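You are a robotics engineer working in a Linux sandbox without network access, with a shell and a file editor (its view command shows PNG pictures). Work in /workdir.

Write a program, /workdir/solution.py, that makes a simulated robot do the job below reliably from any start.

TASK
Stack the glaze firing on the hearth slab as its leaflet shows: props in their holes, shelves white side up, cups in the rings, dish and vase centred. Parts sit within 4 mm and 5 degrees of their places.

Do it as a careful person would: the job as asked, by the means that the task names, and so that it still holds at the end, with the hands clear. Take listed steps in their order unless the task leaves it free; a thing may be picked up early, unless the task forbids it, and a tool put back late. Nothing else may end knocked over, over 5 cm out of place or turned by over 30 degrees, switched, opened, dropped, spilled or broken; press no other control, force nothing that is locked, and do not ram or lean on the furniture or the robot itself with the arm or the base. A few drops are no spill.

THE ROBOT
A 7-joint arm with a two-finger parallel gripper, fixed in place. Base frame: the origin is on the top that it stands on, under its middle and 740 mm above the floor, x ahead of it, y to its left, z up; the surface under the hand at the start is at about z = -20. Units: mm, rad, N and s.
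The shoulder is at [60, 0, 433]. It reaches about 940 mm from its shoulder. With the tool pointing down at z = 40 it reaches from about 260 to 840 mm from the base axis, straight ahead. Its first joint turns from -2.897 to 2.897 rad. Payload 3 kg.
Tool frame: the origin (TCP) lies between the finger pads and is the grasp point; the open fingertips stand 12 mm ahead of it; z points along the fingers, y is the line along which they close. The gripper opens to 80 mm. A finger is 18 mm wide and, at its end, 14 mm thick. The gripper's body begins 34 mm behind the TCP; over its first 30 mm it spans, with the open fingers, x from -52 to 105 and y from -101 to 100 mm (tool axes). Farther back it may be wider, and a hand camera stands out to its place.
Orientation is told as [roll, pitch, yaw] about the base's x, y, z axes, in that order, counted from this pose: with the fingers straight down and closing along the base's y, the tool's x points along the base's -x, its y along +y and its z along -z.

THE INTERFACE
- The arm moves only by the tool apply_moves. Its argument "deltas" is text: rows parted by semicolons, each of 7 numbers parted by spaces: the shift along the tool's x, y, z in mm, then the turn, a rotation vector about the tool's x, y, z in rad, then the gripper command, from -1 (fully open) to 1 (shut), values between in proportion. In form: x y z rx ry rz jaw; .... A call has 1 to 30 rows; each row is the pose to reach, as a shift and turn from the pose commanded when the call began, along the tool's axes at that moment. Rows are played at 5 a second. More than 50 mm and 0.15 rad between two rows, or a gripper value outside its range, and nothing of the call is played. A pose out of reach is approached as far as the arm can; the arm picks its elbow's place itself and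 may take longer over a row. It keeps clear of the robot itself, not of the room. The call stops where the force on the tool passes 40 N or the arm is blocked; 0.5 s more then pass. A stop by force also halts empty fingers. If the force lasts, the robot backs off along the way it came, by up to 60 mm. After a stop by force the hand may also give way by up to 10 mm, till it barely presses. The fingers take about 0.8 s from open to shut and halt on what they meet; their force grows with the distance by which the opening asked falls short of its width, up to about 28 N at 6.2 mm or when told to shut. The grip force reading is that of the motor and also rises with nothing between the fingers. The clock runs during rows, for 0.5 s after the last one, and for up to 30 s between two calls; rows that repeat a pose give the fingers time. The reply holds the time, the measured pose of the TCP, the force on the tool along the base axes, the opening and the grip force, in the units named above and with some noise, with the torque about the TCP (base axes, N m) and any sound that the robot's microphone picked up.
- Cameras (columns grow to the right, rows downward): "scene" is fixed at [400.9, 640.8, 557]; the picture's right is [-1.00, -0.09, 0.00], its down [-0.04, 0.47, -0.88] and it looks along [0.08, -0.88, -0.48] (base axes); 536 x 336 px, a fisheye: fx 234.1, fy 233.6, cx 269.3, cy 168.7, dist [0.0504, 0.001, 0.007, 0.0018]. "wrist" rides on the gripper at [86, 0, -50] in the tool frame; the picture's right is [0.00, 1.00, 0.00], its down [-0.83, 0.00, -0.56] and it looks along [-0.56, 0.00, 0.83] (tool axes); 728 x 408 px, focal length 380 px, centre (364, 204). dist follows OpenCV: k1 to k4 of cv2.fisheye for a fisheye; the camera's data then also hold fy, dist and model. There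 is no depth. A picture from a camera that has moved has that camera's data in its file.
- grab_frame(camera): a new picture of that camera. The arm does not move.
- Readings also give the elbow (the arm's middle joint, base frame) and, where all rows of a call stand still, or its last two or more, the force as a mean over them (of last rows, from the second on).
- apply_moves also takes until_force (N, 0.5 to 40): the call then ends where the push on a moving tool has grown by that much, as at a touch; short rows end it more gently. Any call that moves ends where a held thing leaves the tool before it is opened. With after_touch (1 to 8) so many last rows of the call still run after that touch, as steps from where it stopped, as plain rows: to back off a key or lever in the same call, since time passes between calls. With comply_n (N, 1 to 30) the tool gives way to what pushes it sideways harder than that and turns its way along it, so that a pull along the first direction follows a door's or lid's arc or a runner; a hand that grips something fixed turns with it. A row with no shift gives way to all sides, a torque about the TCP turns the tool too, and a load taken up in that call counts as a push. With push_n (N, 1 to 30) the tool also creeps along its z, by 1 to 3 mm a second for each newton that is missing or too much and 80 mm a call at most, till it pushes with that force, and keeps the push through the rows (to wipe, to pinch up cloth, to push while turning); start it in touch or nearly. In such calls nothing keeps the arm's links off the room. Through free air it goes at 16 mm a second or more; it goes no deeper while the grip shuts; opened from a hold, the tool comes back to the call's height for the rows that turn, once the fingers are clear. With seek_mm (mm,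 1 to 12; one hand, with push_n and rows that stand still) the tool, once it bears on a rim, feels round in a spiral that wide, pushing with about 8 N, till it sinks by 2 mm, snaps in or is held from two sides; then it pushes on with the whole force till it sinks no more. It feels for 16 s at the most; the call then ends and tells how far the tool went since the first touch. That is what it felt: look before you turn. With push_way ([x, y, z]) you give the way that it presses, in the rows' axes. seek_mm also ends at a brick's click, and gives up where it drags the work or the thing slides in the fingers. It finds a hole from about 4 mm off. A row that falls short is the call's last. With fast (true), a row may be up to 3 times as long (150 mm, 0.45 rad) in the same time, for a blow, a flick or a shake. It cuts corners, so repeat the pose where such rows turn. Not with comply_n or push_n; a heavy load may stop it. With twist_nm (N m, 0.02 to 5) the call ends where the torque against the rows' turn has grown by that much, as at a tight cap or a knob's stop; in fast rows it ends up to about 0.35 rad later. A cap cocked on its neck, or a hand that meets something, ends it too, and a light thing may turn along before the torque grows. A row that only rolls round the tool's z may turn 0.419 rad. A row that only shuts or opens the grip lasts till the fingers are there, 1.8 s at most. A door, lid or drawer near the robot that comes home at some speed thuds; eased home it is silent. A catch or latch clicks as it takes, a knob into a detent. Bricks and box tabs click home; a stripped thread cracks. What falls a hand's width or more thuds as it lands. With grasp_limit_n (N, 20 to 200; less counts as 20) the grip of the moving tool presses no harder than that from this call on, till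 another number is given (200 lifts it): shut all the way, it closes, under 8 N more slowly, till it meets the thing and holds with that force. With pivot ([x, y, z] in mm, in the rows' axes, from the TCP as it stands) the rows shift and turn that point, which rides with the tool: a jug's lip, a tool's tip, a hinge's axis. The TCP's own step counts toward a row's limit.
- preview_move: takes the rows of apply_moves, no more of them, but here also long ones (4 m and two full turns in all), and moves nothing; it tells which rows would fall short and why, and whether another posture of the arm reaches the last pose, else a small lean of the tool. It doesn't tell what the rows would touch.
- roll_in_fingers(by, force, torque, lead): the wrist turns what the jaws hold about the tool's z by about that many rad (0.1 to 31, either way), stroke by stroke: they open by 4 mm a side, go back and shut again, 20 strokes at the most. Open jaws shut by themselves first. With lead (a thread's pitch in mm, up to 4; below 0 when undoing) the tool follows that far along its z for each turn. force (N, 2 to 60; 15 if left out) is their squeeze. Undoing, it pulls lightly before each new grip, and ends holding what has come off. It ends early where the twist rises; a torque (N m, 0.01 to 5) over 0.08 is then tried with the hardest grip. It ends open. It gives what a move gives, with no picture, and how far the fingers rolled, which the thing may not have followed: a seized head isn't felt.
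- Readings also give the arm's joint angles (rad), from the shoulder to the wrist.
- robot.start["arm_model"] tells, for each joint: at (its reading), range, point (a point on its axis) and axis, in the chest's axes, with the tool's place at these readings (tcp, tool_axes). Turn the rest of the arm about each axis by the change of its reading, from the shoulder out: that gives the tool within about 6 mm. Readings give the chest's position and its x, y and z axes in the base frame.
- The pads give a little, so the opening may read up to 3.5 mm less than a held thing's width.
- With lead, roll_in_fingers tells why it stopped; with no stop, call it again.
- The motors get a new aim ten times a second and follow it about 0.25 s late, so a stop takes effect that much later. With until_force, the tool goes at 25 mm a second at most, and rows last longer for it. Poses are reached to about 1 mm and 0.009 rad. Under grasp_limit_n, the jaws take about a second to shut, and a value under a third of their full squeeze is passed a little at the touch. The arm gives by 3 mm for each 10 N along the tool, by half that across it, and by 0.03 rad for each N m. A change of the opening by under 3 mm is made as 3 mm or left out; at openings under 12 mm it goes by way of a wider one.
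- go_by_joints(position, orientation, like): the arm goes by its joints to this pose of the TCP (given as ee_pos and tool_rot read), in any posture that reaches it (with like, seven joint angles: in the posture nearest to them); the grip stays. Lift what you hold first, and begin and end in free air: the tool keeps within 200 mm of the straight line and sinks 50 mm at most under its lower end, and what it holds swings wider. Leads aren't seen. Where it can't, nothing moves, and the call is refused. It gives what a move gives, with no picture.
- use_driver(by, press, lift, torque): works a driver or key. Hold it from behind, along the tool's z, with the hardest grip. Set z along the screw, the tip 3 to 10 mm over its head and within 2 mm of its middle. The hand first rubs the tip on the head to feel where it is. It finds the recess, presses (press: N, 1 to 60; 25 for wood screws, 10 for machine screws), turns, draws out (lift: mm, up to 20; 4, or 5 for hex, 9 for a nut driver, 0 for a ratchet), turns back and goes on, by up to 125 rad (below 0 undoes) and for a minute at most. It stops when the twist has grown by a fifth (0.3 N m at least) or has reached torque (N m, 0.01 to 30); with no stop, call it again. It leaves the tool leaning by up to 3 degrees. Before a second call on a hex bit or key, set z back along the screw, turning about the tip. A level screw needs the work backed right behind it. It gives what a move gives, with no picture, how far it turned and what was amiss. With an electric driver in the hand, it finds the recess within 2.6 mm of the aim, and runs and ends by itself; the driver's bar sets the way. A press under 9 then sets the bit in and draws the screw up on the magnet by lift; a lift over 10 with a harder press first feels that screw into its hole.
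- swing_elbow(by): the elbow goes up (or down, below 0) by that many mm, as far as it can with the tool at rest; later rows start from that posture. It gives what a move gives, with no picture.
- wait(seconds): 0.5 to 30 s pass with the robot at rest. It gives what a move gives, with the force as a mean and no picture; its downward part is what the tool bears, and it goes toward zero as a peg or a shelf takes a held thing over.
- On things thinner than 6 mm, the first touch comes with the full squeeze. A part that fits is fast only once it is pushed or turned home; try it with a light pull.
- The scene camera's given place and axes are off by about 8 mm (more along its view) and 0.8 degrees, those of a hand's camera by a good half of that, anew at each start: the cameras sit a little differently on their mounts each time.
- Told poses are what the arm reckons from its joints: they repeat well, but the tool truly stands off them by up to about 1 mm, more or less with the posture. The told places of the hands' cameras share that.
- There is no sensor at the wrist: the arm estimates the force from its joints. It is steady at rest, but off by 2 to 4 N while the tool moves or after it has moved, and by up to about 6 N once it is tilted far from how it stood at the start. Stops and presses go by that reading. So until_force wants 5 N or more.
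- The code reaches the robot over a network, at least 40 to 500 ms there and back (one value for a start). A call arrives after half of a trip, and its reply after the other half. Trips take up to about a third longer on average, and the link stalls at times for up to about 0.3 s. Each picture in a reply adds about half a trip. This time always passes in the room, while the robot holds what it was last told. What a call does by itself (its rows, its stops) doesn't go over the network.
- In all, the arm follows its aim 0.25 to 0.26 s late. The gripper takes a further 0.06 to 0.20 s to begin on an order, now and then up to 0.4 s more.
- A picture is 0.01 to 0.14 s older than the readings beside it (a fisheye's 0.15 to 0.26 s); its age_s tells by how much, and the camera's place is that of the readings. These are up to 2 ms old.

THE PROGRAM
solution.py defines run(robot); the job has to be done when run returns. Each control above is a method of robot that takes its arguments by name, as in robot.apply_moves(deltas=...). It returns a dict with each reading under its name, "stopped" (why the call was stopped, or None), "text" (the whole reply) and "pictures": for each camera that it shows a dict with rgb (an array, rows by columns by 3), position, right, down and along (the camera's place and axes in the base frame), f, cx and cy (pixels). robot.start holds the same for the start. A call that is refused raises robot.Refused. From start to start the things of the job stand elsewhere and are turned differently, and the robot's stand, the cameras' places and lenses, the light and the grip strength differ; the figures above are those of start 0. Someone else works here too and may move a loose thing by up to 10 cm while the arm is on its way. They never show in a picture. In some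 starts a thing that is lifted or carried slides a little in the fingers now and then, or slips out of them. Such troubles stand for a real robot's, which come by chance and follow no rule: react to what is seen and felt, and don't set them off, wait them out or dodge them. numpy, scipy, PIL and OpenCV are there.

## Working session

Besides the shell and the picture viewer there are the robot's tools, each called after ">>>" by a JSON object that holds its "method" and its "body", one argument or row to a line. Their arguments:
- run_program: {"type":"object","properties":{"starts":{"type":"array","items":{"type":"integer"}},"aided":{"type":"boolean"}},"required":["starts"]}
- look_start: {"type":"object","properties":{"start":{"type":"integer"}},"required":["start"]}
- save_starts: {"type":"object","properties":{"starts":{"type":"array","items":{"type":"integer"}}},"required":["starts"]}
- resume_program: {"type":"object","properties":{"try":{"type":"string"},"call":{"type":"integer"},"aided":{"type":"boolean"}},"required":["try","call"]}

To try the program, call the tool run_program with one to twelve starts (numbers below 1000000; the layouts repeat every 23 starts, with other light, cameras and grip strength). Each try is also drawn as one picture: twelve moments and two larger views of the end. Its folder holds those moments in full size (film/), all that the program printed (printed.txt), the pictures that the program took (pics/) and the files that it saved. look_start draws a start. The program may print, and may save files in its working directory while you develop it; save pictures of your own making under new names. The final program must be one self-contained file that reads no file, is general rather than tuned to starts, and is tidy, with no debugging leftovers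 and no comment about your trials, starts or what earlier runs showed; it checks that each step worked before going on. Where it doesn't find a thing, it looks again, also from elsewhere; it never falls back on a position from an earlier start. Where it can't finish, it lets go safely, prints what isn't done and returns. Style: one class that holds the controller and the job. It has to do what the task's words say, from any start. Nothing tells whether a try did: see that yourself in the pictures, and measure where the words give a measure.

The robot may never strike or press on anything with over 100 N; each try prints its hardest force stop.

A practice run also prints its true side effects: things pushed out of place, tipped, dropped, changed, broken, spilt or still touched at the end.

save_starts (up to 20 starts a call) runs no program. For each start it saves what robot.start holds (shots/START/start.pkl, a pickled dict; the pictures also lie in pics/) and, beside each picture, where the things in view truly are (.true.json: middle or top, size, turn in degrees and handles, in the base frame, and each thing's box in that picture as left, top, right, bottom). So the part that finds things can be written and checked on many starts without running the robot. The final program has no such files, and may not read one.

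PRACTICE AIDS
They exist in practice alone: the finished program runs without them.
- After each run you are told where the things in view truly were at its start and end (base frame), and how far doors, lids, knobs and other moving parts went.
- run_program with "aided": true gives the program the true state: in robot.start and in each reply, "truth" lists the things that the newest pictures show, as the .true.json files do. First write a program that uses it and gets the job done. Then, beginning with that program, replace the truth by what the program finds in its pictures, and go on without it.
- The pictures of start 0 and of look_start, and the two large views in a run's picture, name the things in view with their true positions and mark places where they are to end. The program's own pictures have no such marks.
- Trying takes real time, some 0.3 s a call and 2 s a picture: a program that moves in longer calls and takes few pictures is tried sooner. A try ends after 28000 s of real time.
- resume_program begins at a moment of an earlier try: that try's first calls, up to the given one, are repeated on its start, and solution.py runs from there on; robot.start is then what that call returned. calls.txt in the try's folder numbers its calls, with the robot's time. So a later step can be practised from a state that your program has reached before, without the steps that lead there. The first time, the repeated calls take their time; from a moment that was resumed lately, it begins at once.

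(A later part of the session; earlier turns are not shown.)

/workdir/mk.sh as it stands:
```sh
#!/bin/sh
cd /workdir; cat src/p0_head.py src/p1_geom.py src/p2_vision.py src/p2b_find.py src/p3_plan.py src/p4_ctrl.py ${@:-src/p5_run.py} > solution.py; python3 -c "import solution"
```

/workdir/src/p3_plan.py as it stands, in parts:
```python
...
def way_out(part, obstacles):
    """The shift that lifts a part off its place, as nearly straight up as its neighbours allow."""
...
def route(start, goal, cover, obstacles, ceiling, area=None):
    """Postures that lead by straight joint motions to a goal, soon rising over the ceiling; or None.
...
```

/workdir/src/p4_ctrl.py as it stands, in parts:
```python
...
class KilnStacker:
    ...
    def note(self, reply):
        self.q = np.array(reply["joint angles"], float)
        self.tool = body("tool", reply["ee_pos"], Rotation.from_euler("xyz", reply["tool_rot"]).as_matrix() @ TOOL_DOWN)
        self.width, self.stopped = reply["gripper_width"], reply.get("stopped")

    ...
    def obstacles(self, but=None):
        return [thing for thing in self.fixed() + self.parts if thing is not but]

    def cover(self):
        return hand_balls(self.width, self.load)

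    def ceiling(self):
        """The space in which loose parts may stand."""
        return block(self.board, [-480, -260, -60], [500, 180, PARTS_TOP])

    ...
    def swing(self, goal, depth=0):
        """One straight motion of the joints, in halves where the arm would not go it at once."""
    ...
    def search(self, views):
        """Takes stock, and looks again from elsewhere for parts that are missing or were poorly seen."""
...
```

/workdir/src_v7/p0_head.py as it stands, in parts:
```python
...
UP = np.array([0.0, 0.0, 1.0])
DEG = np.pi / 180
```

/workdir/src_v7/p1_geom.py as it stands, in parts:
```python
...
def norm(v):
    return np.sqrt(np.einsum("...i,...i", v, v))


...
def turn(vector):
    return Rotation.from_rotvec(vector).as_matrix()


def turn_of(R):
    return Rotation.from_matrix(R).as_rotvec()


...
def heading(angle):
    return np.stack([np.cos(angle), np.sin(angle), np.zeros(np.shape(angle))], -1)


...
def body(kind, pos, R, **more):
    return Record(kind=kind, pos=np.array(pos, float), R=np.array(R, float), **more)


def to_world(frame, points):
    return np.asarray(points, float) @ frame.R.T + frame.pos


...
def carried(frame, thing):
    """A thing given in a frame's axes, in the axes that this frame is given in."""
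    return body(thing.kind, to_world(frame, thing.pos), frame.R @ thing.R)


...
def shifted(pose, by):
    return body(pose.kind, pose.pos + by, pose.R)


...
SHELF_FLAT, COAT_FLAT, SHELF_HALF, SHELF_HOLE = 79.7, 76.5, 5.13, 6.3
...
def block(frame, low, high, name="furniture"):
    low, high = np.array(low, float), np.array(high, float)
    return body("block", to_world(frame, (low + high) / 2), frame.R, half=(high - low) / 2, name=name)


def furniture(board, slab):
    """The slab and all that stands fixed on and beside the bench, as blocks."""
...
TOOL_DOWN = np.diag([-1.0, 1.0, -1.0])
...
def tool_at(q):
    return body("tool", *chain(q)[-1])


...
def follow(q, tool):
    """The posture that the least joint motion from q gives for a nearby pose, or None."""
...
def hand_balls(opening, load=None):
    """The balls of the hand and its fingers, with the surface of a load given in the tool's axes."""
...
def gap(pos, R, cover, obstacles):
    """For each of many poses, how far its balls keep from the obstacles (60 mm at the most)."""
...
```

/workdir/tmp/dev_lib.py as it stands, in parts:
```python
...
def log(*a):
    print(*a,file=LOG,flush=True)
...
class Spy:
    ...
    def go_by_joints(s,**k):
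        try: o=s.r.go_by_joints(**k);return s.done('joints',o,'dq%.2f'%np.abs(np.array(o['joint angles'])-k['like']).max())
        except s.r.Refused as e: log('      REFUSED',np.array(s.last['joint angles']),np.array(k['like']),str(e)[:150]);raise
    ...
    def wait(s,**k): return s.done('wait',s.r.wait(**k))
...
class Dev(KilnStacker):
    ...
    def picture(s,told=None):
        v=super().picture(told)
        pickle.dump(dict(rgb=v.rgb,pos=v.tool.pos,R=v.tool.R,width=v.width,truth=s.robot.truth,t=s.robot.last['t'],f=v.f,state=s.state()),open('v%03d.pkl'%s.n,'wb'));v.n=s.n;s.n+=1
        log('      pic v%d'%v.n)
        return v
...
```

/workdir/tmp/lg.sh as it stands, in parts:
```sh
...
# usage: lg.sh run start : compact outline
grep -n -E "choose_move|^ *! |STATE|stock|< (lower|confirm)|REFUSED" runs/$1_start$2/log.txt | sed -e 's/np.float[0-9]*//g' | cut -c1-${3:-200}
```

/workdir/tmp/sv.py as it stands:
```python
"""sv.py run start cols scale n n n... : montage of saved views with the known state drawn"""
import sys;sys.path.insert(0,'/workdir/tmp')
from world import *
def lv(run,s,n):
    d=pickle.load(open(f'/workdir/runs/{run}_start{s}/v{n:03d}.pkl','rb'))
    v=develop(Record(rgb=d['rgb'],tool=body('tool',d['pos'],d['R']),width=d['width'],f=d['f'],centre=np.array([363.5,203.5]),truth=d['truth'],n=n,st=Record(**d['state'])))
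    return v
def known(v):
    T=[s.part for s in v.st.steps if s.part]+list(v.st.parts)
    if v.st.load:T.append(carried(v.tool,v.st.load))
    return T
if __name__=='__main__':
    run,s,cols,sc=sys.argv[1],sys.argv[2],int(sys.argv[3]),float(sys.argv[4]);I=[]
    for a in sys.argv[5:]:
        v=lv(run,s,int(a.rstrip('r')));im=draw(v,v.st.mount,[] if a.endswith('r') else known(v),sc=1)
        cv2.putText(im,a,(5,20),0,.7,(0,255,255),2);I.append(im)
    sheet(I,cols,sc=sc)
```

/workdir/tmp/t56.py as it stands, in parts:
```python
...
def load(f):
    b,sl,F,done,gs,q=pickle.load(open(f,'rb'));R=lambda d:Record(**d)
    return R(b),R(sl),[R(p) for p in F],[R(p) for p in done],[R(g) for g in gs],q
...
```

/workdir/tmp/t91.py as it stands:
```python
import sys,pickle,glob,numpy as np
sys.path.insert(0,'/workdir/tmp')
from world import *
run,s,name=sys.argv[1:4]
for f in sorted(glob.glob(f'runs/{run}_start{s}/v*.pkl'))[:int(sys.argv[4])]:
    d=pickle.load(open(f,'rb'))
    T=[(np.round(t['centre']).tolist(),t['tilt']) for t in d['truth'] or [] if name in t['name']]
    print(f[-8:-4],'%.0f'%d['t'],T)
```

```bash
cd /workdir; ls runs/030_start134/film; export OMP_NUM_THREADS=1; sed -n '558,600p' runs/029_start126/log.txt | sed -e 's/np.float[0-9]*//g' | cut -c1-170;  python3 tmp/t91.py 029 126 shelf 66 | tail -10; python3 tmp/t91.py 029 118 shelf 60 | tail -10; sed -n '488,500p' runs/029_start118/log.txt | sed -e 's/np.float[0-9]*//g' | cut -c1-170
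```

```text
00_0s.png
01_41s.png
02_61s.png
03_84s.png
04_101s.png
05_158s.png
06_197s.png
07_275s.png
08_322s.png
09_427s.png
10_507s.png
11_597s.png
      #255 t484.6 joints [261.1 484.7 273.9] w10.0 F [ 0.6  1.9 -2.6]  dq0.03 
      #256 t489.8 joints [540.2 385.2 306.8] w10.0 F [-1.   1.5 -2.8]  dq0.02 
      #257 t491.4 joints [576.5 355.4 146.1] w10.0 F [-0.6  1.2 -2.5]  dq0.04 
      #258 t492.5 wait [576.2 355.7 146.3] w10.0 F [-0.6  1.5 -2.7]   
      pic v60
    . fit_held_shelf shelf[535.1 396.3 137.1][-0.11  0.11  0.99] 1.5s
   load shelf[ 0.3 -0.1 58.5][0. 1. 0.] change [0.93 0.01] err [ 1.1 -0.7 -0.9]t9
  > stack_shift v60 [535.5  396.41 102.72]
    . match tall [ 0.7 -1.4 -0.1] n46 s0.92 [ 0.1 -2.4 -0.1]t0
    . match tall [ 0.7 -0.4 -0. ] n31 s0.74 [ 0.3 -0.7 -0. ]t0
    . match tall [ 1.  -2.  -0.2] n83 s0.89 [ 0.  -2.  -0.2]t0
  < stack_shift [ 0.79 -1.44 -0.  ]
      #260 t496.0 moves5 [576.1 354.2 122.2] w10.0 F [-2.4 -0.5 -1.5]   
      #261 t497.1 wait [576.  354.3 121.9] w10.0 F [-2.9 -0.5 -1.9]   
      pic v61
    . fit_held_shelf shelf[535.4 395.4 112.5][-0.11  0.11  0.99] 1.6s
   load shelf[ 0.4 -0.2 58.5][0. 1. 0.] change [0.14 0.  ] err [ 0.4 -0.6 -0.5]t9
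  > stack_shift v61 [535.5  396.41 102.72]
    . match tall [ 0.5 -1.4 -0.3] n51 s1.00 [-0.1 -2.5 -0.3]t0
    . match tall [ 0.6 -0.6 -0. ] n26 s0.83 [ 0.1 -0.9 -0. ]t0
    . match tall [ 0.6 -0.  -0. ] n60 s0.65 [-0.3  0.  -0. ]t0
  < stack_shift [ 0.5 -0.7 -0. ]
  > touch_down tool[576.4 354.8 112. ][-0.69  0.71 -0.16] [0. 0. 1.]
      #263 t501.4 moves8 [576.4 355.4 110.9] w10.0 F [-2.7  0.9 -2.4]   
  < touch_down -1.0838820071957116
 > release 68.1313074548256
      #264 t505.8 moves17 [576.6 355.6 111.4] w68.5 F [-2.8 -0.2  1.5]   
      #265 t507.0 moves3 [590.4 340.7 114.3] w68.5 F [-1.   1.6  1. ]   
      #266 t508.2 moves3 [624.2 306.  122.2] w68.5 F [-3.5  1.2  0.3]   
> inspect_stack
 > look_round [536.67 395.24  92.  ] 270
      #267 t509.3 moves1 [624.1 306.  122.2] w79.5 F [-3.7  1.2  0.6]   
      #268 t510.8 joints [631.6 326.9 168.4] w79.5 F [-1.2 -0.1  0.4]  dq0.02 
      #269 t513.6 joints [546.4 449.8 300.8] w79.5 F [ 1.3 -0.9 -1.4]  dq0.01 
      #270 t514.6 joints [533.5 453.9 277.1] w79.5 F [2.  0.4 0.2]  dq0.01 
      #271 t515.7 wait [533.5 453.8 277. ] w79.5 F [1.8 0.4 0.5]   
      pic v62
      #273 t518.3 joints [507.5 367.8 282.9] w79.5 F [0.7 1.2 1.6]  dq0.01 
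      #274 t519.4 wait [507.6 368.1 282.8] w79.5 F [0.7 0.9 1.4]   
      pic v63
      #276 t522.1 joints [598.8 365.6 273.7] w79.5 F [2.6 1.1 0.4]  dq0.03 
      #277 t523.2 wait [598.8 365.7 274.1] w79.5 F [2.4 1.1 0.6]   
      pic v64
v056 458 [([302.0, 563.0, 71.0], 80), ([242.0, 503.0, 71.0], 80)]
v057 462 [([302.0, 563.0, 71.0], 80), ([242.0, 503.0, 71.0], 80)]
v058 473 [([302.0, 563.0, 71.0], 80), ([242.0, 503.0, 71.0], 80)]
v059 478 [([302.0, 563.0, 71.0], 80), ([242.0, 503.0, 71.0], 80)]
v060 492 [([311.0, 572.0, 72.0], 90), ([534.0, 397.0, 138.0], 9)]
v061 497 [([311.0, 572.0, 72.0], 90), ([535.0, 396.0, 113.0], 9)]
v062 516 [([311.0, 572.0, 72.0], 90), ([537.0, 396.0, 92.0], 0)]
v063 519 [([311.0, 572.0, 72.0], 90), ([537.0, 396.0, 92.0], 0)]
v064 523 [([311.0, 572.0, 72.0], 90), ([537.0, 396.0, 92.0], 0)]
v065 533 [([311.0, 572.0, 72.0], 90), ([537.0, 396.0, 92.0], 0)]
v050 401 [([302.0, 493.0, 71.0], 80), ([242.0, 432.0, 71.0], 80)]
v051 412 [([302.0, 493.0, 71.0], 80), ([242.0, 432.0, 71.0], 80)]
v052 418 [([302.0, 493.0, 71.0], 80), ([242.0, 432.0, 71.0], 80)]
v053 434 [([310.0, 501.0, 72.0], 90), ([525.0, 336.0, 135.0], 9)]
v054 440 [([310.0, 501.0, 72.0], 90), ([536.0, 325.0, 136.0], 7)]
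v055 445 [([310.0, 501.0, 72.0], 90), ([537.0, 325.0, 111.0], 7)]
v056 463 [([310.0, 501.0, 72.0], 90), ([538.0, 324.0, 92.0], 0)]
v057 468 [([310.0, 501.0, 72.0], 90), ([538.0, 324.0, 92.0], 0)]
v058 472 [([310.0, 501.0, 72.0], 90), ([538.0, 324.0, 92.0], 0)]
v059 478 [([310.0, 501.0, 72.0], 90), ([538.0, 324.0, 92.0], 0)]
      #228 t433.9 wait [576.6 286.1 147.1] w10.1 F [ 2.5  1.6 -3.6]   
      pic v53
    . fit_held_shelf shelf[525.9 337.3 135.4][-0.11  0.11  0.99] 1.8s
   load shelf[-0.3 -0.2 73. ][0. 1. 0.] change [15.06  0.  ] err [0.9 1.3 0.4]t9
  > stack_shift v53 [536.49 326.32 102.72]
    . match tall [0.2 0.  0. ] n53 s0.81 [-0.5 -0.   0. ]t0
    . match tall [0.4 0.5 0. ] n31 s0.93 [0.9 0.  0. ]t0
    . match tall [0.6 0.2 0.1] n81 s0.90 [-0.3  0.2  0.1]t0
  < stack_shift [0.4 0.2 0. ]
      #230 t437.2 moves1 [576.5 286.1 147. ] w10.1 F [ 2.4  1.8 -3.6]   
 < lower grip
 > lower stand tool[587.8 274.6 110.4][-0.7   0.7  -0.13] q[ 0.1   1.28  0.09  1.16  0.92  1.82 -0.96] open60 True
      #231 t438.4 joints [587.8 274.5 145.1] w10.1 F [ 3.1  2.3 -2.5]  dq0.02 
```

```bash
cd /workdir; grep -n -B3 -E "joints.*(block|force|left|stopp)" runs/02[5-9]_start*/log.txt | grep -E "#[0-9]+ t" | sed -e 's/np.float[0-9]*//g' | cut -c1-230 | head -50
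cat > tmp/dev_probe.py <<'E'


def run(robot):
    k=Dev(Spy(robot))
    st=pickle.load(open('/workdir/runs/029_start126/v060.pkl','rb'))['state']
    goal=st['q'].copy()
    k.__dict__.update({a:b for a,b in st.items() if a not in('n','k')});k.note(robot.start);k.opening=0
    def tell():
        k.picture()
        T=[(t['centre'],t['tilt']) for t in k.robot.truth if t['name']=='kiln shelf']
        c=carried(k.tool,k.load)
        print('t',k.robot.last['t'],k.tool.pos.round(),k.q,T,c.pos.round(),'gap %.0f'%gap(k.tool.pos,k.tool.R,k.cover(),[p for p in k.parts if p.kind=='shelf']))
    tell()
    way=route(k.q,goal,k.cover(),k.obstacles(),k.ceiling(),block(k.board,[-370,-130,-60],[370,130,2000]))
    print(np.array(way))
    k.swing(way[0]);tell()
    q0=k.q.copy()
    for share in (0.05,0.1,0.15,0.2,0.3,0.5):
        k.swing(q0+share*(way[1]-q0));tell()
E
./mk.sh tmp/dev_lib.py tmp/dev_probe.py; rm -f log.txt
```

```text
runs/027_start114/log.txt-108-      #66 t155.9 moves4 [381.4 517.9  68. ] w25.9 F [ 2.2  0.5 -2. ]   
runs/027_start114/log.txt:111:      #67 t158.3 joints [452.2 526.1 145.4] w0.0 F [ 2.6 -0.7 -2. ] the held thing left the tool; the commanded pose is now the measured one dq0.01 
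runs/028_start118/log.txt-674-      #312 t577.8 moves4 [354.3 732.5  53.9] w25.9 F [ 1.3  1.6 -1.6]   
runs/028_start118/log.txt:677:      #313 t580.8 joints [362.3 769.4 165.9] w0.0 F [1.1 0.7 0. ] the held thing left the tool; the commanded pose is now the measured one dq0.02 
runs/028_start120/log.txt-281-      #150 t295.6 moves4 [581.6 276.9  77.8] w42.1 F [-0.5 -0.8 -2.3]   
runs/028_start120/log.txt:284:      #151 t299.1 joints [575.1 308.  123.3] w0.0 F [-1.9 -0.3  1.4] the held thing left the tool; the commanded pose is now the measured one dq0.32 
runs/029_start118/log.txt-582-      #262 t510.3 moves1 [354.4 478.7 265. ] w40.0 F [-0.5  1.  -0.8]   
runs/029_start118/log.txt:583:      #263 t513.6 joints [501.3 551.   74. ] w40.0 F [ 0.7  0.  -1.3] the arm was blocked (forearm on something outside); the commanded pose is now the measured one dq0.21 
runs/029_start118/log.txt-734-      #348 t721.4 moves1 [298.5 620.3 240.1] w40.0 F [-0.6  0.8 -0.5]   
runs/029_start118/log.txt-735-      #349 t722.9 joints [309.9 624.7 202.3] w40.0 F [ 0.2 -0.2 -0.8]  dq0.01 
runs/029_start118/log.txt-736-      #350 t726.3 joints [506.8 610.9 151.2] w40.0 F [ 2.   0.5 -0.7]  dq0.04 
runs/029_start118/log.txt:737:      #351 t727.6 joints [512.5 574.5  99.9] w40.0 F [2.9 1.5 0.2] the arm was blocked (forearm on something outside); the commanded pose is now the measured one dq0.13 
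runs/029_start118/log.txt-888-      #436 t937.7 moves1 [298.3 620.4 241.2] w40.0 F [-0.8  0.3 -0.7]   
runs/029_start118/log.txt-889-      #437 t939.2 joints [309.8 625.2 203.5] w40.0 F [ 0.   1.2 -0.2]  dq0.02 
runs/029_start118/log.txt-890-      #438 t942.6 joints [506.8 610.7 151.6] w40.0 F [ 0.4  0.9 -0.5]  dq0.02 
runs/029_start118/log.txt:891:      #439 t943.9 joints [511.2 574.2  98.3] w40.0 F [ 1.2  1.4 -0.8] the arm was blocked (forearm on something outside); the commanded pose is now the measured one dq0.18 
runs/029_start118/log.txt-1042-      #524 t1155.2 moves1 [298.1 620.2 241.1] w40.0 F [-0.1  0.3 -0.1]   
runs/029_start118/log.txt-1043-      #525 t1156.9 joints [309.5 625.6 203.9] w40.0 F [ 0.5  0.4 -0.3]  dq0.01 
runs/029_start118/log.txt-1044-      #526 t1160.5 joints [506.8 610.6 151.2] w40.0 F [ 1.2  1.2 -0.9]  dq0.02 
runs/029_start118/log.txt:1045:      #527 t1161.8 joints [510.9 574.3  97.2] w40.0 F [ 0.9  1.5 -0.3] the force on the tool passed its limit at 40 N (the readings are from after the stop); the commanded pose is now the measured on
runs/029_start118/log.txt-1196-      #612 t1375.3 moves1 [298.4 619.8 240.1] w40.0 F [ 1.5  0.  -0.8]   
runs/029_start118/log.txt-1197-      #613 t1376.9 joints [308.9 624.5 202.6] w40.0 F [ 0.1  0.3 -0.2]  dq0.02 
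runs/029_start118/log.txt-1198-      #614 t1380.3 joints [507.5 610.9 152.1] w40.0 F [ 1.6  1.1 -0.6]  dq0.03 
runs/029_start118/log.txt:1199:      #615 t1381.6 joints [512.5 573.4  96.9] w40.0 F [ 3.7  0.  -1.1] the arm was blocked (forearm on something outside); the commanded pose is now the measured one dq0.13 
runs/029_start118/log.txt-1350-      #700 t1595.2 moves1 [298.1 619.7 240.4] w40.0 F [-0.3 -0.3 -0.5]   
runs/029_start118/log.txt-1351-      #701 t1596.7 joints [308.1 624.9 203.3] w40.0 F [ 1.1 -0.7 -0.1]  dq0.01 
runs/029_start118/log.txt-1352-      #702 t1600.1 joints [506.9 610.7 151.4] w40.0 F [ 2.6  0.7 -1.4]  dq0.01 
runs/029_start118/log.txt:1353:      #703 t1601.5 joints [513.9 573.8 100.1] w40.0 F [ 1.3  0.2 -0.3] the arm was blocked (forearm on something outside); the commanded pose is now the measured one dq0.16 
runs/029_start118/log.txt-1504-      #788 t1814.4 moves1 [298.  620.3 240.6] w40.0 F [ 0.4  0.4 -0.8]   
runs/029_start118/log.txt-1505-      #789 t1815.8 joints [309.1 625.  203.6] w40.0 F [ 0.7 -0.1 -1.3]  dq0.01 
runs/029_start118/log.txt-1506-      #790 t1819.3 joints [506.9 611.  151.7] w40.0 F [ 1.9  1.5 -1.1]  dq0.01 
runs/029_start118/log.txt:1507:      #791 t1820.6 joints [511.1 575.2  99. ] w40.0 F [ 2.8 -0.2 -1.9] the arm was blocked (forearm on something outside); the commanded pose is now the measured one dq0.16 
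runs/029_start132/log.txt-639-      #289 t586.3 moves4 [306.  700.1  55. ] w26.0 F [1.7 1.7 0. ]   
runs/029_start132/log.txt:642:      #290 t588.6 joints [383.3 615.   94.6] w0.0 F [ 1.3  0.8 -0.9] the held thing left the tool; the commanded pose is now the measured one dq0.51 
```

>>> {"method": "resume_program", "body": {
  "try": "029_start126",
  "call": 254,
  "aided": true
}}

```text
start 126: the program ran to its end; ended at 502 s after 23 calls; force stops 0; side effects: kiln shelf1 is still touched; picture: runs/031_start126/film.png
truly, at the start (base frame, mm): tall kiln prop middle [586.0, 257.0, 31.0], turned -170.0 degrees; tall kiln prop middle [646.0, 486.0, 31.0], turned -100.0 degrees; tall kiln prop middle [457.0, 515.0, 31.0], turned 48.0 degrees; glazed sake cup middle [677.0, 334.0, 12.0], turned 79.0 degrees; glazed sake cup middle [752.0, 380.0, 12.0], turned 136.0 degrees; glazed sake cup middle [875.0, 108.0, 0.0], turned -129.0 degrees; kiln shelf middle [302.0, 563.0, 71.0], turned 141.0 degrees; short kiln prop middle [508.0, 551.0, 19.0], turned 146.0 degrees; short kiln prop middle [552.0, 571.0, 19.0], turned -136.0 degrees; short kiln prop middle [378.0, 732.0, 21.0], turned 135.0 degrees; glazed salt dish middle [728.0, 146.0, 7.0], turned -98.0 degrees; kiln shelf middle [242.0, 503.0, 71.0], turned 141.0 degrees; glazed posy vase middle [673.0, 65.0, 33.0], turned 2.0 degrees; leaflet middle [181.0, 351.0, 113.0], turned 135.0 degrees; hearth slab middle [534.0, 392.0, 5.0], turned 135.0 degrees; kiln board middle [537.0, 396.0, 1.0], turned 135.0 degrees
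truly, at the end (base frame, mm): tall kiln prop middle [492.0, 351.0, 52.0], turned -154.0 degrees; tall kiln prop middle [599.0, 379.0, 52.0], turned -106.0 degrees; tall kiln prop middle [521.0, 457.0, 52.0], turned 43.0 degrees; glazed sake cup middle [493.0, 408.0, 37.0], turned -177.0 degrees; glazed sake cup middle [570.0, 428.0, 37.0], turned -158.0 degrees; kiln shelf middle [302.0, 563.0, 71.0], turned 141.0 degrees; short kiln prop middle [508.0, 551.0, 19.0], turned 146.0 degrees; short kiln prop middle [551.0, 571.0, 19.0], turned -136.0 degrees; short kiln prop middle [378.0, 732.0, 21.0], turned 135.0 degrees; kiln shelf middle [367.0, 446.0, 189.0], turned 169.0 degrees; glazed posy vase middle [673.0, 65.0, 33.0], turned 2.0 degrees; hearth slab middle [534.0, 392.0, 5.0], turned 135.0 degrees; kiln board middle [537.0, 396.0, 1.0], turned 135.0 degrees; leaflet middle [181.0, 351.0, 113.0], turned 135.0 degrees
t 483.5 [226. 487. 199.] [ 1.85  0.35 -0.54  2.43  0.33  0.29  1.83] [([302.0, 563.0, 71.0], 80), ([232.0, 495.0, 140.0], 81)] [232. 494. 142.] gap 60
[[ 1.88  0.19 -0.68  2.35  0.14  0.59  1.77]
 [ 0.33  0.74  0.07  1.53  0.97  1.71 -0.54]
 [ 0.21  1.18  0.11  1.24  1.    1.72 -0.9 ]]
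t 487.0 [260. 485. 273.] [ 1.85  0.19 -0.65  2.35  0.13  0.58  1.79] [([302.0, 563.0, 71.0], 80), ([263.0, 489.0, 214.0], 86)] [264. 488. 216.] gap 49
t 489.4 [278. 481. 270.] [ 1.79  0.22 -0.64  2.31  0.18  0.65  1.67] [([302.0, 563.0, 71.0], 80), ([278.0, 483.0, 210.0], 89)] [279. 482. 213.] gap 48
t 491.7 [294. 477. 266.] [ 1.67  0.24 -0.56  2.27  0.2   0.7   1.57] [([302.0, 563.0, 71.0], 80), ([293.0, 477.0, 207.0], 91)] [293. 476. 209.] gap 47
t 494.1 [310. 473. 262.] [ 1.62  0.27 -0.54  2.23  0.25  0.75  1.45] [([302.0, 563.0, 71.0], 80), ([306.0, 472.0, 203.0], 93)] [306. 471. 205.] gap 47
t 496.4 [324. 468. 259.] [ 1.51  0.29 -0.47  2.19  0.28  0.81  1.33] [([302.0, 563.0, 71.0], 80), ([317.0, 466.0, 200.0], 95)] [318. 465. 201.] gap 49
t 498.9 [350. 459. 251.] [ 1.36  0.35 -0.4   2.1   0.36  0.92  1.11] [([302.0, 563.0, 71.0], 80), ([336.0, 457.0, 194.0], 97)] [337. 456. 195.] gap 53
t 501.8 [396. 443. 241.] [ 1.11  0.47 -0.32  1.94  0.56  1.16  0.62] [([302.0, 563.0, 71.0], 80), ([367.0, 446.0, 189.0], 92)] [368. 445. 191.] gap 53
```

```bash
cd /workdir; export OMP_NUM_THREADS=1; cat > tmp/t93.py <<'E'
import sys,re;sys.path.insert(0,'/workdir/tmp')
from sv import *
def dense(thing):
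    c=SHELF_FLAT/0.866*heading((30+60*np.arange(7))*DEG)
    rim=np.concatenate([np.linspace(a,b,30)[:-1] for a,b in zip(c,c[1:])])
    return to_world(thing,np.concatenate([rim*k+s*SHELF_HALF*UP for s in(1,-1) for k in(1,.9,.8,.6)]))
for run,s in [a.split(':') for a in sys.argv[1:]]:
    prev=None
    for n in range(30,80):
        v=lv(run,s,n);st=v.st
        if st.load is not None and st.load.kind=='shelf':break
        prev=st
    q0=follow(prev.q,shifted(tool_at(prev.q),way_out(carried(prev.tool,st.load),[])))
    obs=furniture(st.board,st.slab)+[x.part for x in st.steps if x.part]+st.parts
    other=[p for p in st.parts if p.kind=='shelf']
    args=(q0,st.q,hand_balls(st.width,st.load),obs,block(st.board,[-480,-260,-60],[500,180,85]))
    way=route(*args,block(st.board,[-370,-130,-60],[370,130,2000]));W=[q0,*way]
    L=np.pad(dense(st.load),((0,0),(0,1)));u=np.linspace(0,1,60)
    print(run,s)
    for a,b in list(zip(W,W[1:]))[:2]:
        A,B=tool_at(a),tool_at(b)
        H={}
        H['lin']=tool_at(np.linspace(a,b,60))
        H['cart']=body('t',np.linspace(A.pos,B.pos,60),A.R@turn(np.outer(u,turn_of(A.R.T@B.R))))
        d=b-a;H['unsync']=tool_at(a+np.sign(d)*np.minimum(np.abs(d),u[:,None]*np.abs(d).max()))
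        print('   ',{k:'%.0f/%.0f'%(gap(T.pos,T.R,L,other).min(),gap(T.pos,T.R,hand_balls(10),other).min()) for k,T in H.items()})
E
python3 tmp/t93.py 029:118 029:126 029:134 029:119 029:127 029:128 029:129 029:130 029:131 029:132 029:133 029:136
```

```text
029 118
    {'lin': '42/60', 'cart': '42/60', 'unsync': '29/60'}
    {'lin': '32/60', 'cart': '-1/60', 'unsync': '2/-11'}
029 126
    {'lin': '48/60', 'cart': '48/60', 'unsync': '2/60'}
    {'lin': '43/60', 'cart': '6/60', 'unsync': '35/-1'}
029 134
    {'lin': '43/60', 'cart': '43/60', 'unsync': '26/60'}
    {'lin': '34/60', 'cart': '-1/60', 'unsync': '4/-12'}
029 119
    {'lin': '44/60', 'cart': '53/60', 'unsync': '18/60'}
    {'lin': '57/60', 'cart': '29/60', 'unsync': '45/60'}
029 127
    {'lin': '25/60', 'cart': '43/60', 'unsync': '30/60'}
    {'lin': '60/60', 'cart': '60/60', 'unsync': '60/60'}
029 128
    {'lin': '42/60', 'cart': '42/60', 'unsync': '31/60'}
    {'lin': '31/60', 'cart': '-2/60', 'unsync': '2/-13'}
029 129
    {'lin': '25/60', 'cart': '43/60', 'unsync': '30/60'}
    {'lin': '60/60', 'cart': '60/60', 'unsync': '60/60'}
029 130
    {'lin': '28/60', 'cart': '53/60', 'unsync': '-5/60'}
    {'lin': '57/60', 'cart': '60/60', 'unsync': '60/60'}
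029 131
    {'lin': '39/60', 'cart': '52/60', 'unsync': '48/60'}
    {'lin': '37/57', 'cart': '41/60', 'unsync': '-5/45'}
029 132
    {'lin': '42/60', 'cart': '42/60', 'unsync': '31/60'}
    {'lin': '33/60', 'cart': '-1/60', 'unsync': '2/-11'}
029 133
    {'lin': '26/60', 'cart': '44/60', 'unsync': '34/60'}
    {'lin': '60/60', 'cart': '60/60', 'unsync': '60/60'}
029 136
    {'lin': '43/60', 'cart': '43/60', 'unsync': '28/60'}
    {'lin': '33/60', 'cart': '-1/60', 'unsync': '5/-14'}
```

```bash
cd /workdir; grep -h REFUSED runs/*/log.txt | cut -c1-330 | sed -e 's/\[[^]]*\]//g' | sort | uniq -c | sort -rn | head; grep -h REFUSED runs/02*/log.txt | head -5 | cut -c1-300
cat > tmp/dev_probe.py <<'E'


def run(robot):
    k=Dev(Spy(robot))
    st=pickle.load(open('/workdir/runs/029_start126/v060.pkl','rb'))['state']
    goal=st['q'].copy()
    k.__dict__.update({a:b for a,b in st.items() if a not in('n','k')});k.note(robot.start);k.opening=0
    def tell():
        text=k.robot.last['text']
        k.picture()
        T=[(t['centre'],t['tilt']) for t in k.robot.truth if t['name']=='kiln shelf']
        print('t',k.robot.last['t'],k.tool.pos.round(),k.q,T[0],text[:150].replace('\n',' '))
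    way=route(k.q,goal,k.cover(),k.obstacles(),k.ceiling(),block(k.board,[-370,-130,-60],[370,130,2000]))
    k.swing(way[0]);tell()
    q0=k.q.copy()
    for share in (0.3,0.5,0.7,0.85,1):
        k.swing(q0+share*(way[1]-q0));tell()
        q1=k.q.copy()
        for back in np.linspace(0,1,int(share*8)+2)[1:]: k.swing(q1+back*(q0-q1))
        tell()
E
./mk.sh tmp/dev_lib.py tmp/dev_probe.py; rm -f log.txt
```

```text
     12       REFUSED   it found no way there; nothing moved
      REFUSED [ 0.09  0.86  0.01  1.8  -2.06  0.41 -0.9 ] [ 0.59  0.41 -0.09  2.23 -2.46  0.53 -3.15] it found no way there; nothing moved
      REFUSED [ 0.52  0.66 -0.01  2.24 -1.88  0.6  -0.61] [ 0.89  0.41 -0.05  2.36 -2.35  0.67 -3.09] it found no way there; nothing moved
      REFUSED [ 0.55  0.83 -0.04  1.89  1.8  -0.28 -0.73] [0.23 0.46 0.06 1.94 1.35 0.94 0.35] it found no way there; nothing moved
      REFUSED [ 0.55  0.83 -0.04  1.89  1.8  -0.28 -0.73] [ 0.39  0.65  0.01  1.92  1.58  0.33 -0.19] it found no way there; nothing moved
      REFUSED [ 0.15  0.94 -0.11  1.67 -1.93 -0.04 -1.09] [ 0.4   0.7  -0.11  1.99 -2.18  0.39 -2.18] it found no way there; nothing moved
```

>>> {"method": "resume_program", "body": {
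  "try": "029_start126",
  "call": 254,
  "aided": true
}}

```text
start 126: the program ran to its end; ended at 553 s after 58 calls; force stops 0; side effects: kiln shelf1 is still touched; picture: runs/032_start126/film.png
truly, at the start (base frame, mm): tall kiln prop middle [586.0, 257.0, 31.0], turned -170.0 degrees; tall kiln prop middle [646.0, 486.0, 31.0], turned -100.0 degrees; tall kiln prop middle [457.0, 515.0, 31.0], turned 48.0 degrees; glazed sake cup middle [677.0, 334.0, 12.0], turned 79.0 degrees; glazed sake cup middle [752.0, 380.0, 12.0], turned 136.0 degrees; glazed sake cup middle [875.0, 108.0, 0.0], turned -129.0 degrees; kiln shelf middle [302.0, 563.0, 71.0], turned 141.0 degrees; short kiln prop middle [508.0, 551.0, 19.0], turned 146.0 degrees; short kiln prop middle [552.0, 571.0, 19.0], turned -136.0 degrees; short kiln prop middle [378.0, 732.0, 21.0], turned 135.0 degrees; glazed salt dish middle [728.0, 146.0, 7.0], turned -98.0 degrees; kiln shelf middle [242.0, 503.0, 71.0], turned 141.0 degrees; glazed posy vase middle [673.0, 65.0, 33.0], turned 2.0 degrees; leaflet middle [181.0, 351.0, 113.0], turned 135.0 degrees; hearth slab middle [534.0, 392.0, 5.0], turned 135.0 degrees; kiln board middle [537.0, 396.0, 1.0], turned 135.0 degrees
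truly, at the end (base frame, mm): tall kiln prop middle [599.0, 379.0, 52.0], turned -106.0 degrees; tall kiln prop middle [521.0, 457.0, 52.0], turned 43.0 degrees; glazed sake cup middle [493.0, 408.0, 37.0], turned -177.0 degrees; glazed sake cup middle [570.0, 428.0, 37.0], turned -158.0 degrees; glazed sake cup middle [549.0, 352.0, 37.0], turned 51.0 degrees; kiln shelf middle [311.0, 572.0, 72.0], turned 135.0 degrees; short kiln prop middle [508.0, 551.0, 19.0], turned 146.0 degrees; short kiln prop middle [551.0, 571.0, 19.0], turned -136.0 degrees; short kiln prop middle [378.0, 732.0, 21.0], turned 135.0 degrees; kiln shelf middle [264.0, 488.0, 213.0], turned 143.0 degrees; leaflet middle [181.0, 351.0, 113.0], turned 135.0 degrees; kiln board middle [537.0, 396.0, 1.0], turned 135.0 degrees; hearth slab middle [534.0, 392.0, 5.0], turned 135.0 degrees; fern stamp middle [196.0, 794.0, -8.0], turned 131.0 degrees
0.16] gripper_width: 10.0 fin
t 489.1 [350. 459. 250.] [ 1.36  0.35 -0.4   2.1   0.37  0.92  1.09] ([302.0, 563.0, 71.0], 80) t: 487.9 ee_pos: [350.2, 459.1, 250.2] tool_rot: [-0.129, 0.183, -0.403] ft_force: [0.9, 0.2, -2.8] torque: [-0.18, -0.08, -0.18] gripper_width: 10.0 
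t 494.1 [260. 485. 272.] [ 1.81  0.19 -0.61  2.35  0.12  0.59  1.79] ([302.0, 563.0, 71.0], 80) t: 492.9 ee_pos: [259.7, 485.1, 272.5] tool_rot: [0.066, -0.024, -0.684] ft_force: [2.0, 1.3, -3.6] torque: [-0.19, 0.42, -0.18] gripper_width: 10.0 f
t 498.1 [395. 444. 241.] [ 1.06  0.46 -0.26  1.94  0.53  1.14  0.64] ([302.0, 563.0, 71.0], 80) t: 496.9 ee_pos: [395.2, 443.5, 241.3] tool_rot: [-0.037, 0.478, -0.162] ft_force: [0.1, 0.1, -2.7] torque: [-0.01, -0.19, -0.01] gripper_width: 10.0 
t 505.1 [260. 485. 272.] [ 1.8   0.19 -0.61  2.35  0.12  0.59  1.79] ([302.0, 563.0, 71.0], 80) t: 504.0 ee_pos: [260.3, 485.4, 272.4] tool_rot: [0.067, -0.021, -0.686] ft_force: [0.8, 0.6, -3.1] torque: [-0.06, 0.13, -0.28] gripper_width: 10.0 f
t 509.9 [442. 430. 248.] [ 0.81  0.57 -0.18  1.78  0.73  1.38  0.15] ([302.0, 563.0, 71.0], 80) t: 508.8 ee_pos: [442.0, 430.1, 247.4] tool_rot: [0.412, 0.669, 0.262] ft_force: [-0.7, 0.7, -3.6] torque: [-0.11, -0.01, 0.15] gripper_width: 10.0 fi
t 518.6 [260. 485. 273.] [ 1.82  0.19 -0.62  2.35  0.12  0.59  1.79] ([302.0, 563.0, 71.0], 80) t: 517.4 ee_pos: [260.2, 485.3, 272.7] tool_rot: [0.063, -0.026, -0.679] ft_force: [1.1, 1.5, -3.9] torque: [-0.31, 0.01, -0.2] gripper_width: 10.0 fi
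t 524.2 [486. 416. 269.] [ 0.53  0.65 -0.01  1.65  0.83  1.53 -0.18] ([302.0, 563.0, 71.0], 80) t: 523.0 ee_pos: [485.8, 415.7, 269.4] tool_rot: [0.883, 0.574, 0.632] ft_force: [0.6, 0.5, -3.9] torque: [0.19, -0.18, 0.1] gripper_width: 10.0 finge
t 534.0 [260. 486. 272.] [ 1.79  0.19 -0.59  2.34  0.1   0.59  1.81] ([302.0, 563.0, 71.0], 80) t: 532.9 ee_pos: [261.0, 484.8, 272.7] tool_rot: [0.061, -0.023, -0.684] ft_force: [0.7, 1.0, -3.1] torque: [-0.14, 0.04, -0.21] gripper_width: 10.0 f
t 540.7 [539. 387. 306.] [ 0.32  0.74  0.07  1.53  0.96  1.71 -0.54] ([311.0, 572.0, 72.0], 90) t: 539.6 ee_pos: [538.9, 386.7, 306.4] tool_rot: [1.245, 0.255, 0.803] ft_force: [-0.8, 1.4, -3.1] torque: [0.03, -0.36, 0.2] gripper_width: 10.0 fing
t 553.1 [260. 486. 273.] [ 1.8   0.19 -0.61  2.34  0.11  0.59  1.8 ] ([311.0, 572.0, 72.0], 90) t: 552.0 ee_pos: [260.2, 485.7, 272.6] tool_rot: [0.065, -0.025, -0.686] ft_force: [0.2, -0.2, -3.4] torque: [-0.07, -0.06, -0.14] gripper_width: 10.0
```

```bash
cd /workdir; cat > tmp/dev_probe.py <<'E'


def run(robot):
    k=Dev(Spy(robot))
    st=pickle.load(open('/workdir/runs/029_start126/v060.pkl','rb'))['state']
    goal=st['q'].copy()
    k.__dict__.update({a:b for a,b in st.items() if a not in('n','k')});k.note(robot.start);k.opening=0
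    way=route(k.q,goal,k.cover(),k.obstacles(),k.ceiling(),block(k.board,[-370,-130,-60],[370,130,2000]))
    k.swing(way[0])
    q0=k.q.copy()
    def go(q):
        T=tool_at(q);o=Rotation.from_matrix(T.R@TOOL_DOWN).as_euler('xyz');a=k.q.copy();P=tool_at(np.linspace(a,q,40));A=P.R[0].T@P.R[-1]
        t=k.robot.wait(seconds=0.5)['t']
        r=k.robot.go_by_joints(position=T.pos.tolist(),orientation=o.tolist(),like=q.tolist());k.note(r)
        ang=sum(norm(turn_of(x.T@y)) for x,y in zip(P.R,P.R[1:]))
        return 'T %.1f dq %.2f dist %.0f len %.0f ang %.2f anglen %.2f dip %.0f'%(r['t']-t,np.abs(q-a).max(),norm(P.pos[-1]-P.pos[0]),norm(np.diff(P.pos,axis=0)).sum(),norm(turn_of(A)),ang,min(P.pos[0,2],P.pos[-1,2])-P.pos[:,2].min())
    for share in (0.2,0.4,0.6,0.8,0.85,0.9,0.95,1,1.05):
        s=go(q0+share*(way[1]-q0));k.picture()
        print(share,s,[t['tilt'] for t in k.robot.truth if t['name']=='kiln shelf'][0])
        q1=k.q.copy()
        for back in np.linspace(0,1,int(share*4)+2)[1:]: k.swing(q1+back*(q0-q1))
    k.swing(q0-0.35*np.eye(7)[1])
    for j in range(7):
        for d in (0.5,1.0):
            a=k.q.copy();sg=[-1,0,1,-1,1,1,-1][j]
            if sg: print('joint',j,d,go(a+sg*d*np.eye(7)[j]));go(a)
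    print(k.robot.last['text'])
E
./mk.sh tmp/dev_lib.py tmp/dev_probe.py; rm -f log.txt
```

```text
(no output)
```

>>> {"method": "resume_program", "body": {
  "try": "029_start126",
  "call": 254,
  "aided": true
}}

```text
start 126: the program crashed; ended at 614 s after 84 calls; force stops 0; side effects: kiln shelf1 is still touched; picture: runs/033_start126/film.png
truly, at the start (base frame, mm): tall kiln prop middle [586.0, 257.0, 31.0], turned -170.0 degrees; tall kiln prop middle [646.0, 486.0, 31.0], turned -100.0 degrees; tall kiln prop middle [457.0, 515.0, 31.0], turned 48.0 degrees; glazed sake cup middle [677.0, 334.0, 12.0], turned 79.0 degrees; glazed sake cup middle [752.0, 380.0, 12.0], turned 136.0 degrees; glazed sake cup middle [875.0, 108.0, 0.0], turned -129.0 degrees; kiln shelf middle [302.0, 563.0, 71.0], turned 141.0 degrees; short kiln prop middle [508.0, 551.0, 19.0], turned 146.0 degrees; short kiln prop middle [552.0, 571.0, 19.0], turned -136.0 degrees; short kiln prop middle [378.0, 732.0, 21.0], turned 135.0 degrees; glazed salt dish middle [728.0, 146.0, 7.0], turned -98.0 degrees; kiln shelf middle [242.0, 503.0, 71.0], turned 141.0 degrees; glazed posy vase middle [673.0, 65.0, 33.0], turned 2.0 degrees; leaflet middle [181.0, 351.0, 113.0], turned 135.0 degrees; hearth slab middle [534.0, 392.0, 5.0], turned 135.0 degrees; kiln board middle [537.0, 396.0, 1.0], turned 135.0 degrees
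truly, at the end (base frame, mm): tall kiln prop middle [492.0, 351.0, 52.0], turned -154.0 degrees; tall kiln prop middle [599.0, 379.0, 52.0], turned -106.0 degrees; tall kiln prop middle [521.0, 457.0, 52.0], turned 43.0 degrees; glazed sake cup middle [493.0, 408.0, 37.0], turned -177.0 degrees; glazed sake cup middle [570.0, 428.0, 37.0], turned -158.0 degrees; kiln shelf middle [310.0, 572.0, 72.0], turned 135.0 degrees; short kiln prop middle [508.0, 551.0, 19.0], turned 146.0 degrees; short kiln prop middle [551.0, 571.0, 19.0], turned -136.0 degrees; short kiln prop middle [378.0, 732.0, 21.0], turned 135.0 degrees; kiln shelf middle [252.0, 537.0, 368.0], turned 153.0 degrees; glazed posy vase middle [673.0, 65.0, 33.0], turned 2.0 degrees; leaflet middle [181.0, 351.0, 113.0], turned 135.0 degrees
0.2 T 1.4 dq 0.46 dist 68 len 68 ang 0.27 anglen 0.27 dip 0 80
0.4 T 2.1 dq 0.95 dist 121 len 121 ang 0.58 anglen 0.61 dip 0 80
0.6 T 2.9 dq 1.42 dist 168 len 169 ang 0.92 anglen 1.02 dip 1 80
0.8 T 4.0 dq 1.87 dist 220 len 226 ang 1.30 anglen 1.52 dip 18 80
0.85 T 4.2 dq 2.00 dist 236 len 245 ang 1.41 anglen 1.67 dip 27 80
0.9 T 4.6 dq 2.10 dist 254 len 266 ang 1.51 anglen 1.81 dip 32 90
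0.95 T 5.0 dq 2.21 dist 274 len 289 ang 1.62 anglen 1.96 dip 31 90
1 T 5.3 dq 2.33 dist 298 len 316 ang 1.72 anglen 2.13 dip 32 90
1.05 T 5.8 dq 2.45 dist 321 len 343 ang 1.83 anglen 2.29 dip 31 90
joint 0 0.5 T 2.5 dq 0.50 dist 271 len 274 ang 0.50 anglen 0.50 dip 0
joint 0 1.0 T 2.6 dq 1.00 dist 527 len 550 ang 1.00 anglen 1.00 dip 0
joint 2 0.5 T 2.5 dq 0.50 dist 269 len 272 ang 0.50 anglen 0.50 dip 0
Traceback (most recent call last):
  File "solution.py", line 2016, in run
    if sg: print('joint',j,d,go(a+sg*d*np.eye(7)[j]));go(a)
                             ~~^^^^^^^^^^^^^^^^^^^^^
  File "solution.py", line 2004, in go
    r=k.robot.go_by_joints(position=T.pos.tolist(),orientation=o.tolist(),like=q.tolist());k.note(r)
  File "solution.py", line 1926, in go_by_joints
    try: o=s.r.go_by_joints(**k);return s.done('joints',o,'dq%.2f'%np.abs(np.array(o['joint angles'])-k['like']).max())
           ~~~~~~~~~~~~~~~~^^^^^
Refused: it found no way there; nothing moved
```

```bash
cd /workdir; cat > tmp/dev_probe.py <<'E'


def run(robot):
    k=Dev(Spy(robot))
    st=pickle.load(open('/workdir/runs/029_start126/v060.pkl','rb'))['state']
    goal=st['q'].copy()
    k.__dict__.update({a:b for a,b in st.items() if a not in('n','k')});k.note(robot.start);k.opening=0
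    def tell():
        k.picture()
        T=[(t['centre'],t['tilt']) for t in k.robot.truth if t['name']=='kiln shelf']
        print('t',k.robot.last['t'],k.tool.pos.round(),T,'gap %.0f'%gap(k.tool.pos,k.tool.R,k.cover(),[p for p in k.parts if p.kind=='shelf']))
    way=route(k.q,goal,k.cover(),k.obstacles(),k.ceiling(),block(k.board,[-370,-130,-60],[370,130,2000]))
    k.swing(way[0]);tell()
    q0=k.q.copy()
    for share in (0.25,0.5,0.7,0.8,0.85,0.9,0.95,1):
        k.swing(q0+share*(way[1]-q0));tell()
    k.swing(way[2]);tell()
E
./mk.sh tmp/dev_lib.py tmp/dev_probe.py; rm -f log.txt
```

```text
(no output)
```

>>> {"method": "resume_program", "body": {
  "try": "029_start126",
  "call": 254,
  "aided": true
}}

```text
start 126: the program ran to its end; ended at 510 s after 30 calls; force stops 0; side effects: kiln shelf1 is still touched; picture: runs/034_start126/film.png
truly, at the start (base frame, mm): tall kiln prop middle [586.0, 257.0, 31.0], turned -170.0 degrees; tall kiln prop middle [646.0, 486.0, 31.0], turned -100.0 degrees; tall kiln prop middle [457.0, 515.0, 31.0], turned 48.0 degrees; glazed sake cup middle [677.0, 334.0, 12.0], turned 79.0 degrees; glazed sake cup middle [752.0, 380.0, 12.0], turned 136.0 degrees; glazed sake cup middle [875.0, 108.0, 0.0], turned -129.0 degrees; kiln shelf middle [302.0, 563.0, 71.0], turned 141.0 degrees; short kiln prop middle [508.0, 551.0, 19.0], turned 146.0 degrees; short kiln prop middle [552.0, 571.0, 19.0], turned -136.0 degrees; short kiln prop middle [378.0, 732.0, 21.0], turned 135.0 degrees; glazed salt dish middle [728.0, 146.0, 7.0], turned -98.0 degrees; kiln shelf middle [242.0, 503.0, 71.0], turned 141.0 degrees; glazed posy vase middle [673.0, 65.0, 33.0], turned 2.0 degrees; leaflet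 middle [181.0, 351.0, 113.0], turned 135.0 degrees; hearth slab middle [534.0, 392.0, 5.0], turned 135.0 degrees; kiln board middle [537.0, 396.0, 1.0], turned 135.0 degrees
truly, at the end (base frame, mm): tall kiln prop middle [492.0, 351.0, 52.0], turned -154.0 degrees; tall kiln prop middle [599.0, 379.0, 52.0], turned -106.0 degrees; tall kiln prop middle [521.0, 457.0, 52.0], turned 43.0 degrees; glazed sake cup middle [493.0, 408.0, 37.0], turned -177.0 degrees; glazed sake cup middle [570.0, 428.0, 37.0], turned -158.0 degrees; glazed sake cup middle [549.0, 352.0, 37.0], turned 51.0 degrees; kiln shelf middle [302.0, 563.0, 71.0], turned 141.0 degrees; short kiln prop middle [508.0, 551.0, 19.0], turned 146.0 degrees; short kiln prop middle [551.0, 571.0, 19.0], turned -136.0 degrees; short kiln prop middle [378.0, 732.0, 21.0], turned 135.0 degrees; glazed salt dish middle [728.0, 146.0, 7.0], turned -98.0 degrees; kiln shelf middle [534.0, 398.0, 138.0], turned -104.0 degrees; glazed posy vase middle [673.0, 65.0, 33.0], turned 2.0 degrees; hearth slab middle [534.0, 392.0, 5.0], turned 135.0 degrees; kiln board middle [537.0, 396.0, 1.0], turned 135.0 degrees; leaflet middle [466.0, 18.0, 113.0], turned 135.0 degrees
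t 485.8 [260. 486. 274.] [([302.0, 563.0, 71.0], 80), ([264.0, 489.0, 214.0], 86)] gap 49
t 488.7 [338. 464. 255.] [([302.0, 563.0, 71.0], 80), ([327.0, 462.0, 197.0], 96)] gap 50
t 491.8 [395. 444. 242.] [([302.0, 563.0, 71.0], 80), ([367.0, 447.0, 190.0], 92)] gap 52
t 494.6 [443. 430. 248.] [([302.0, 563.0, 71.0], 80), ([403.0, 445.0, 207.0], 72)] gap 51
t 497.1 [470. 422. 260.] [([302.0, 563.0, 71.0], 80), ([427.0, 443.0, 226.0], 57)] gap 60
t 499.4 [486. 416. 270.] [([302.0, 563.0, 71.0], 80), ([442.0, 441.0, 239.0], 49)] gap 60
t 501.8 [503. 408. 280.] [([302.0, 563.0, 71.0], 80), ([458.0, 437.0, 254.0], 41)] gap 60
t 504.1 [521. 399. 292.] [([302.0, 563.0, 71.0], 80), ([476.0, 431.0, 270.0], 32)] gap 60
t 506.6 [538. 387. 306.] [([302.0, 563.0, 71.0], 80), ([494.0, 423.0, 289.0], 23)] gap 60
t 509.5 [576. 357. 146.] [([302.0, 563.0, 71.0], 80), ([534.0, 398.0, 138.0], 9)] gap 60
```

```bash
cd /workdir; export OMP_NUM_THREADS=1; cat > tmp/t94.py <<'E'
import sys,re;sys.path.insert(0,'/workdir/tmp')
from sv import *
for run,s in [a.split(':') for a in sys.argv[1:]]:
    prev=None
    for n in range(30,80):
        v=lv(run,s,n);st=v.st
        if st.load is not None and st.load.kind=='shelf':break
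        prev=st
    q0=follow(prev.q,shifted(tool_at(prev.q),way_out(carried(prev.tool,st.load),[])))
    obs=furniture(st.board,st.slab)+[x.part for x in st.steps if x.part]+st.parts
    args=(q0,st.q,hand_balls(st.width,st.load),obs,block(st.board,[-480,-260,-60],[500,180,85]))
    way=route(*args,block(st.board,[-370,-130,-60],[370,130,2000]));W=[q0,*way]
    a,b=W[1:3];P=tool_at(np.linspace(a,b,60));line=np.linspace(P.pos[0],P.pos[-1],60)
    L=open(f'runs/{run}_start{s}/log.txt').read().split('\n');i=next(i for i,l in enumerate(L) if '> put move shelf' in l)
    ts=[float(re.search(r' t([\d.]+)',l).group(1)) for l in L[i+2:i+4]]
    rate=max(norm(turn_of(x.T@y)) for x,y in zip(P.R,P.R[1:]))*59
    print(s,'dip %.0f'%(min(P.pos[0,2],P.pos[-1,2])-P.pos[:,2].min()),'off %.0f'%norm(P.pos-line).max(),'below line %.0f'%(line[:,2]-P.pos[:,2]).max(),'T %.1f'%(ts[1]-ts[0]),'peak %.2f'%rate,'dq %.2f'%np.abs(a-b).max(),P.pos[-1].round(),L[i+3][20:60])
E
python3 tmp/t94.py 029:118 029:126 029:134 029:119 029:127 029:128 029:129 029:130 029:131 029:132 029:133 029:136
```

```text
118 dip 26 off 33 below line 30 T 6.0 peak 3.76 dq 2.58 [544. 319. 263.] ints [543.6 318.8 262.7] w10.1 F [ 2.6  
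126 dip 33 off 55 below line 52 T 5.2 peak 3.24 dq 2.31 [539. 387. 306.] ints [540.2 385.2 306.8] w10.0 F [-1.   
134 dip 26 off 33 below line 30 T 5.9 peak 3.75 dq 2.59 [542. 319. 262.] ints [541.7 318.8 261.7] w10.0 F [-1.3 -
119 dip 12 off 62 below line 32 T 4.5 peak 4.37 dq 2.26 [502. 291. 281.] ints [502.5 290.  280.9] w9.9 F [-1.9 -1
127 dip 0 off 56 below line 49 T 4.4 peak 4.62 dq 2.46 [645. 269. 606.] ints [643.  272.2 605.4] w10.0 F [ 0.1  
128 dip 27 off 33 below line 30 T 6.2 peak 3.76 dq 2.57 [544. 320. 263.] ints [543.4 319.6 262. ] w10.0 F [ 2.  -
129 dip 0 off 56 below line 49 T 4.4 peak 4.61 dq 2.46 [645. 269. 606.] ints [642.6 272.3 604.7] w9.9 F [-0.8 -0
130 dip 0 off 55 below line 8 T 4.3 peak 4.23 dq 2.34 [614. 308. 381.] ints [612.  310.9 379. ] w10.0 F [-0.2  
131 dip 0 off 21 below line 17 T 3.5 peak 1.45 dq 1.89 [528. 334. 192.] ints [528.1 334.  191.4] w10.0 F [-0.4 -
132 dip 27 off 33 below line 31 T 6.0 peak 3.78 dq 2.58 [543. 319. 261.] ints [543.5 319.4 262.5] w9.9 F [ 2.4  2
133 dip 0 off 56 below line 47 T 4.2 peak 4.61 dq 2.48 [644. 270. 606.] ints [642.9 272.2 604.6] w9.9 F [-1.   0
136 dip 27 off 31 below line 30 T 6.0 peak 3.70 dq 2.56 [544. 320. 263.] ints [542.5 318.5 262.1] w9.9 F [ 2.  -0
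```

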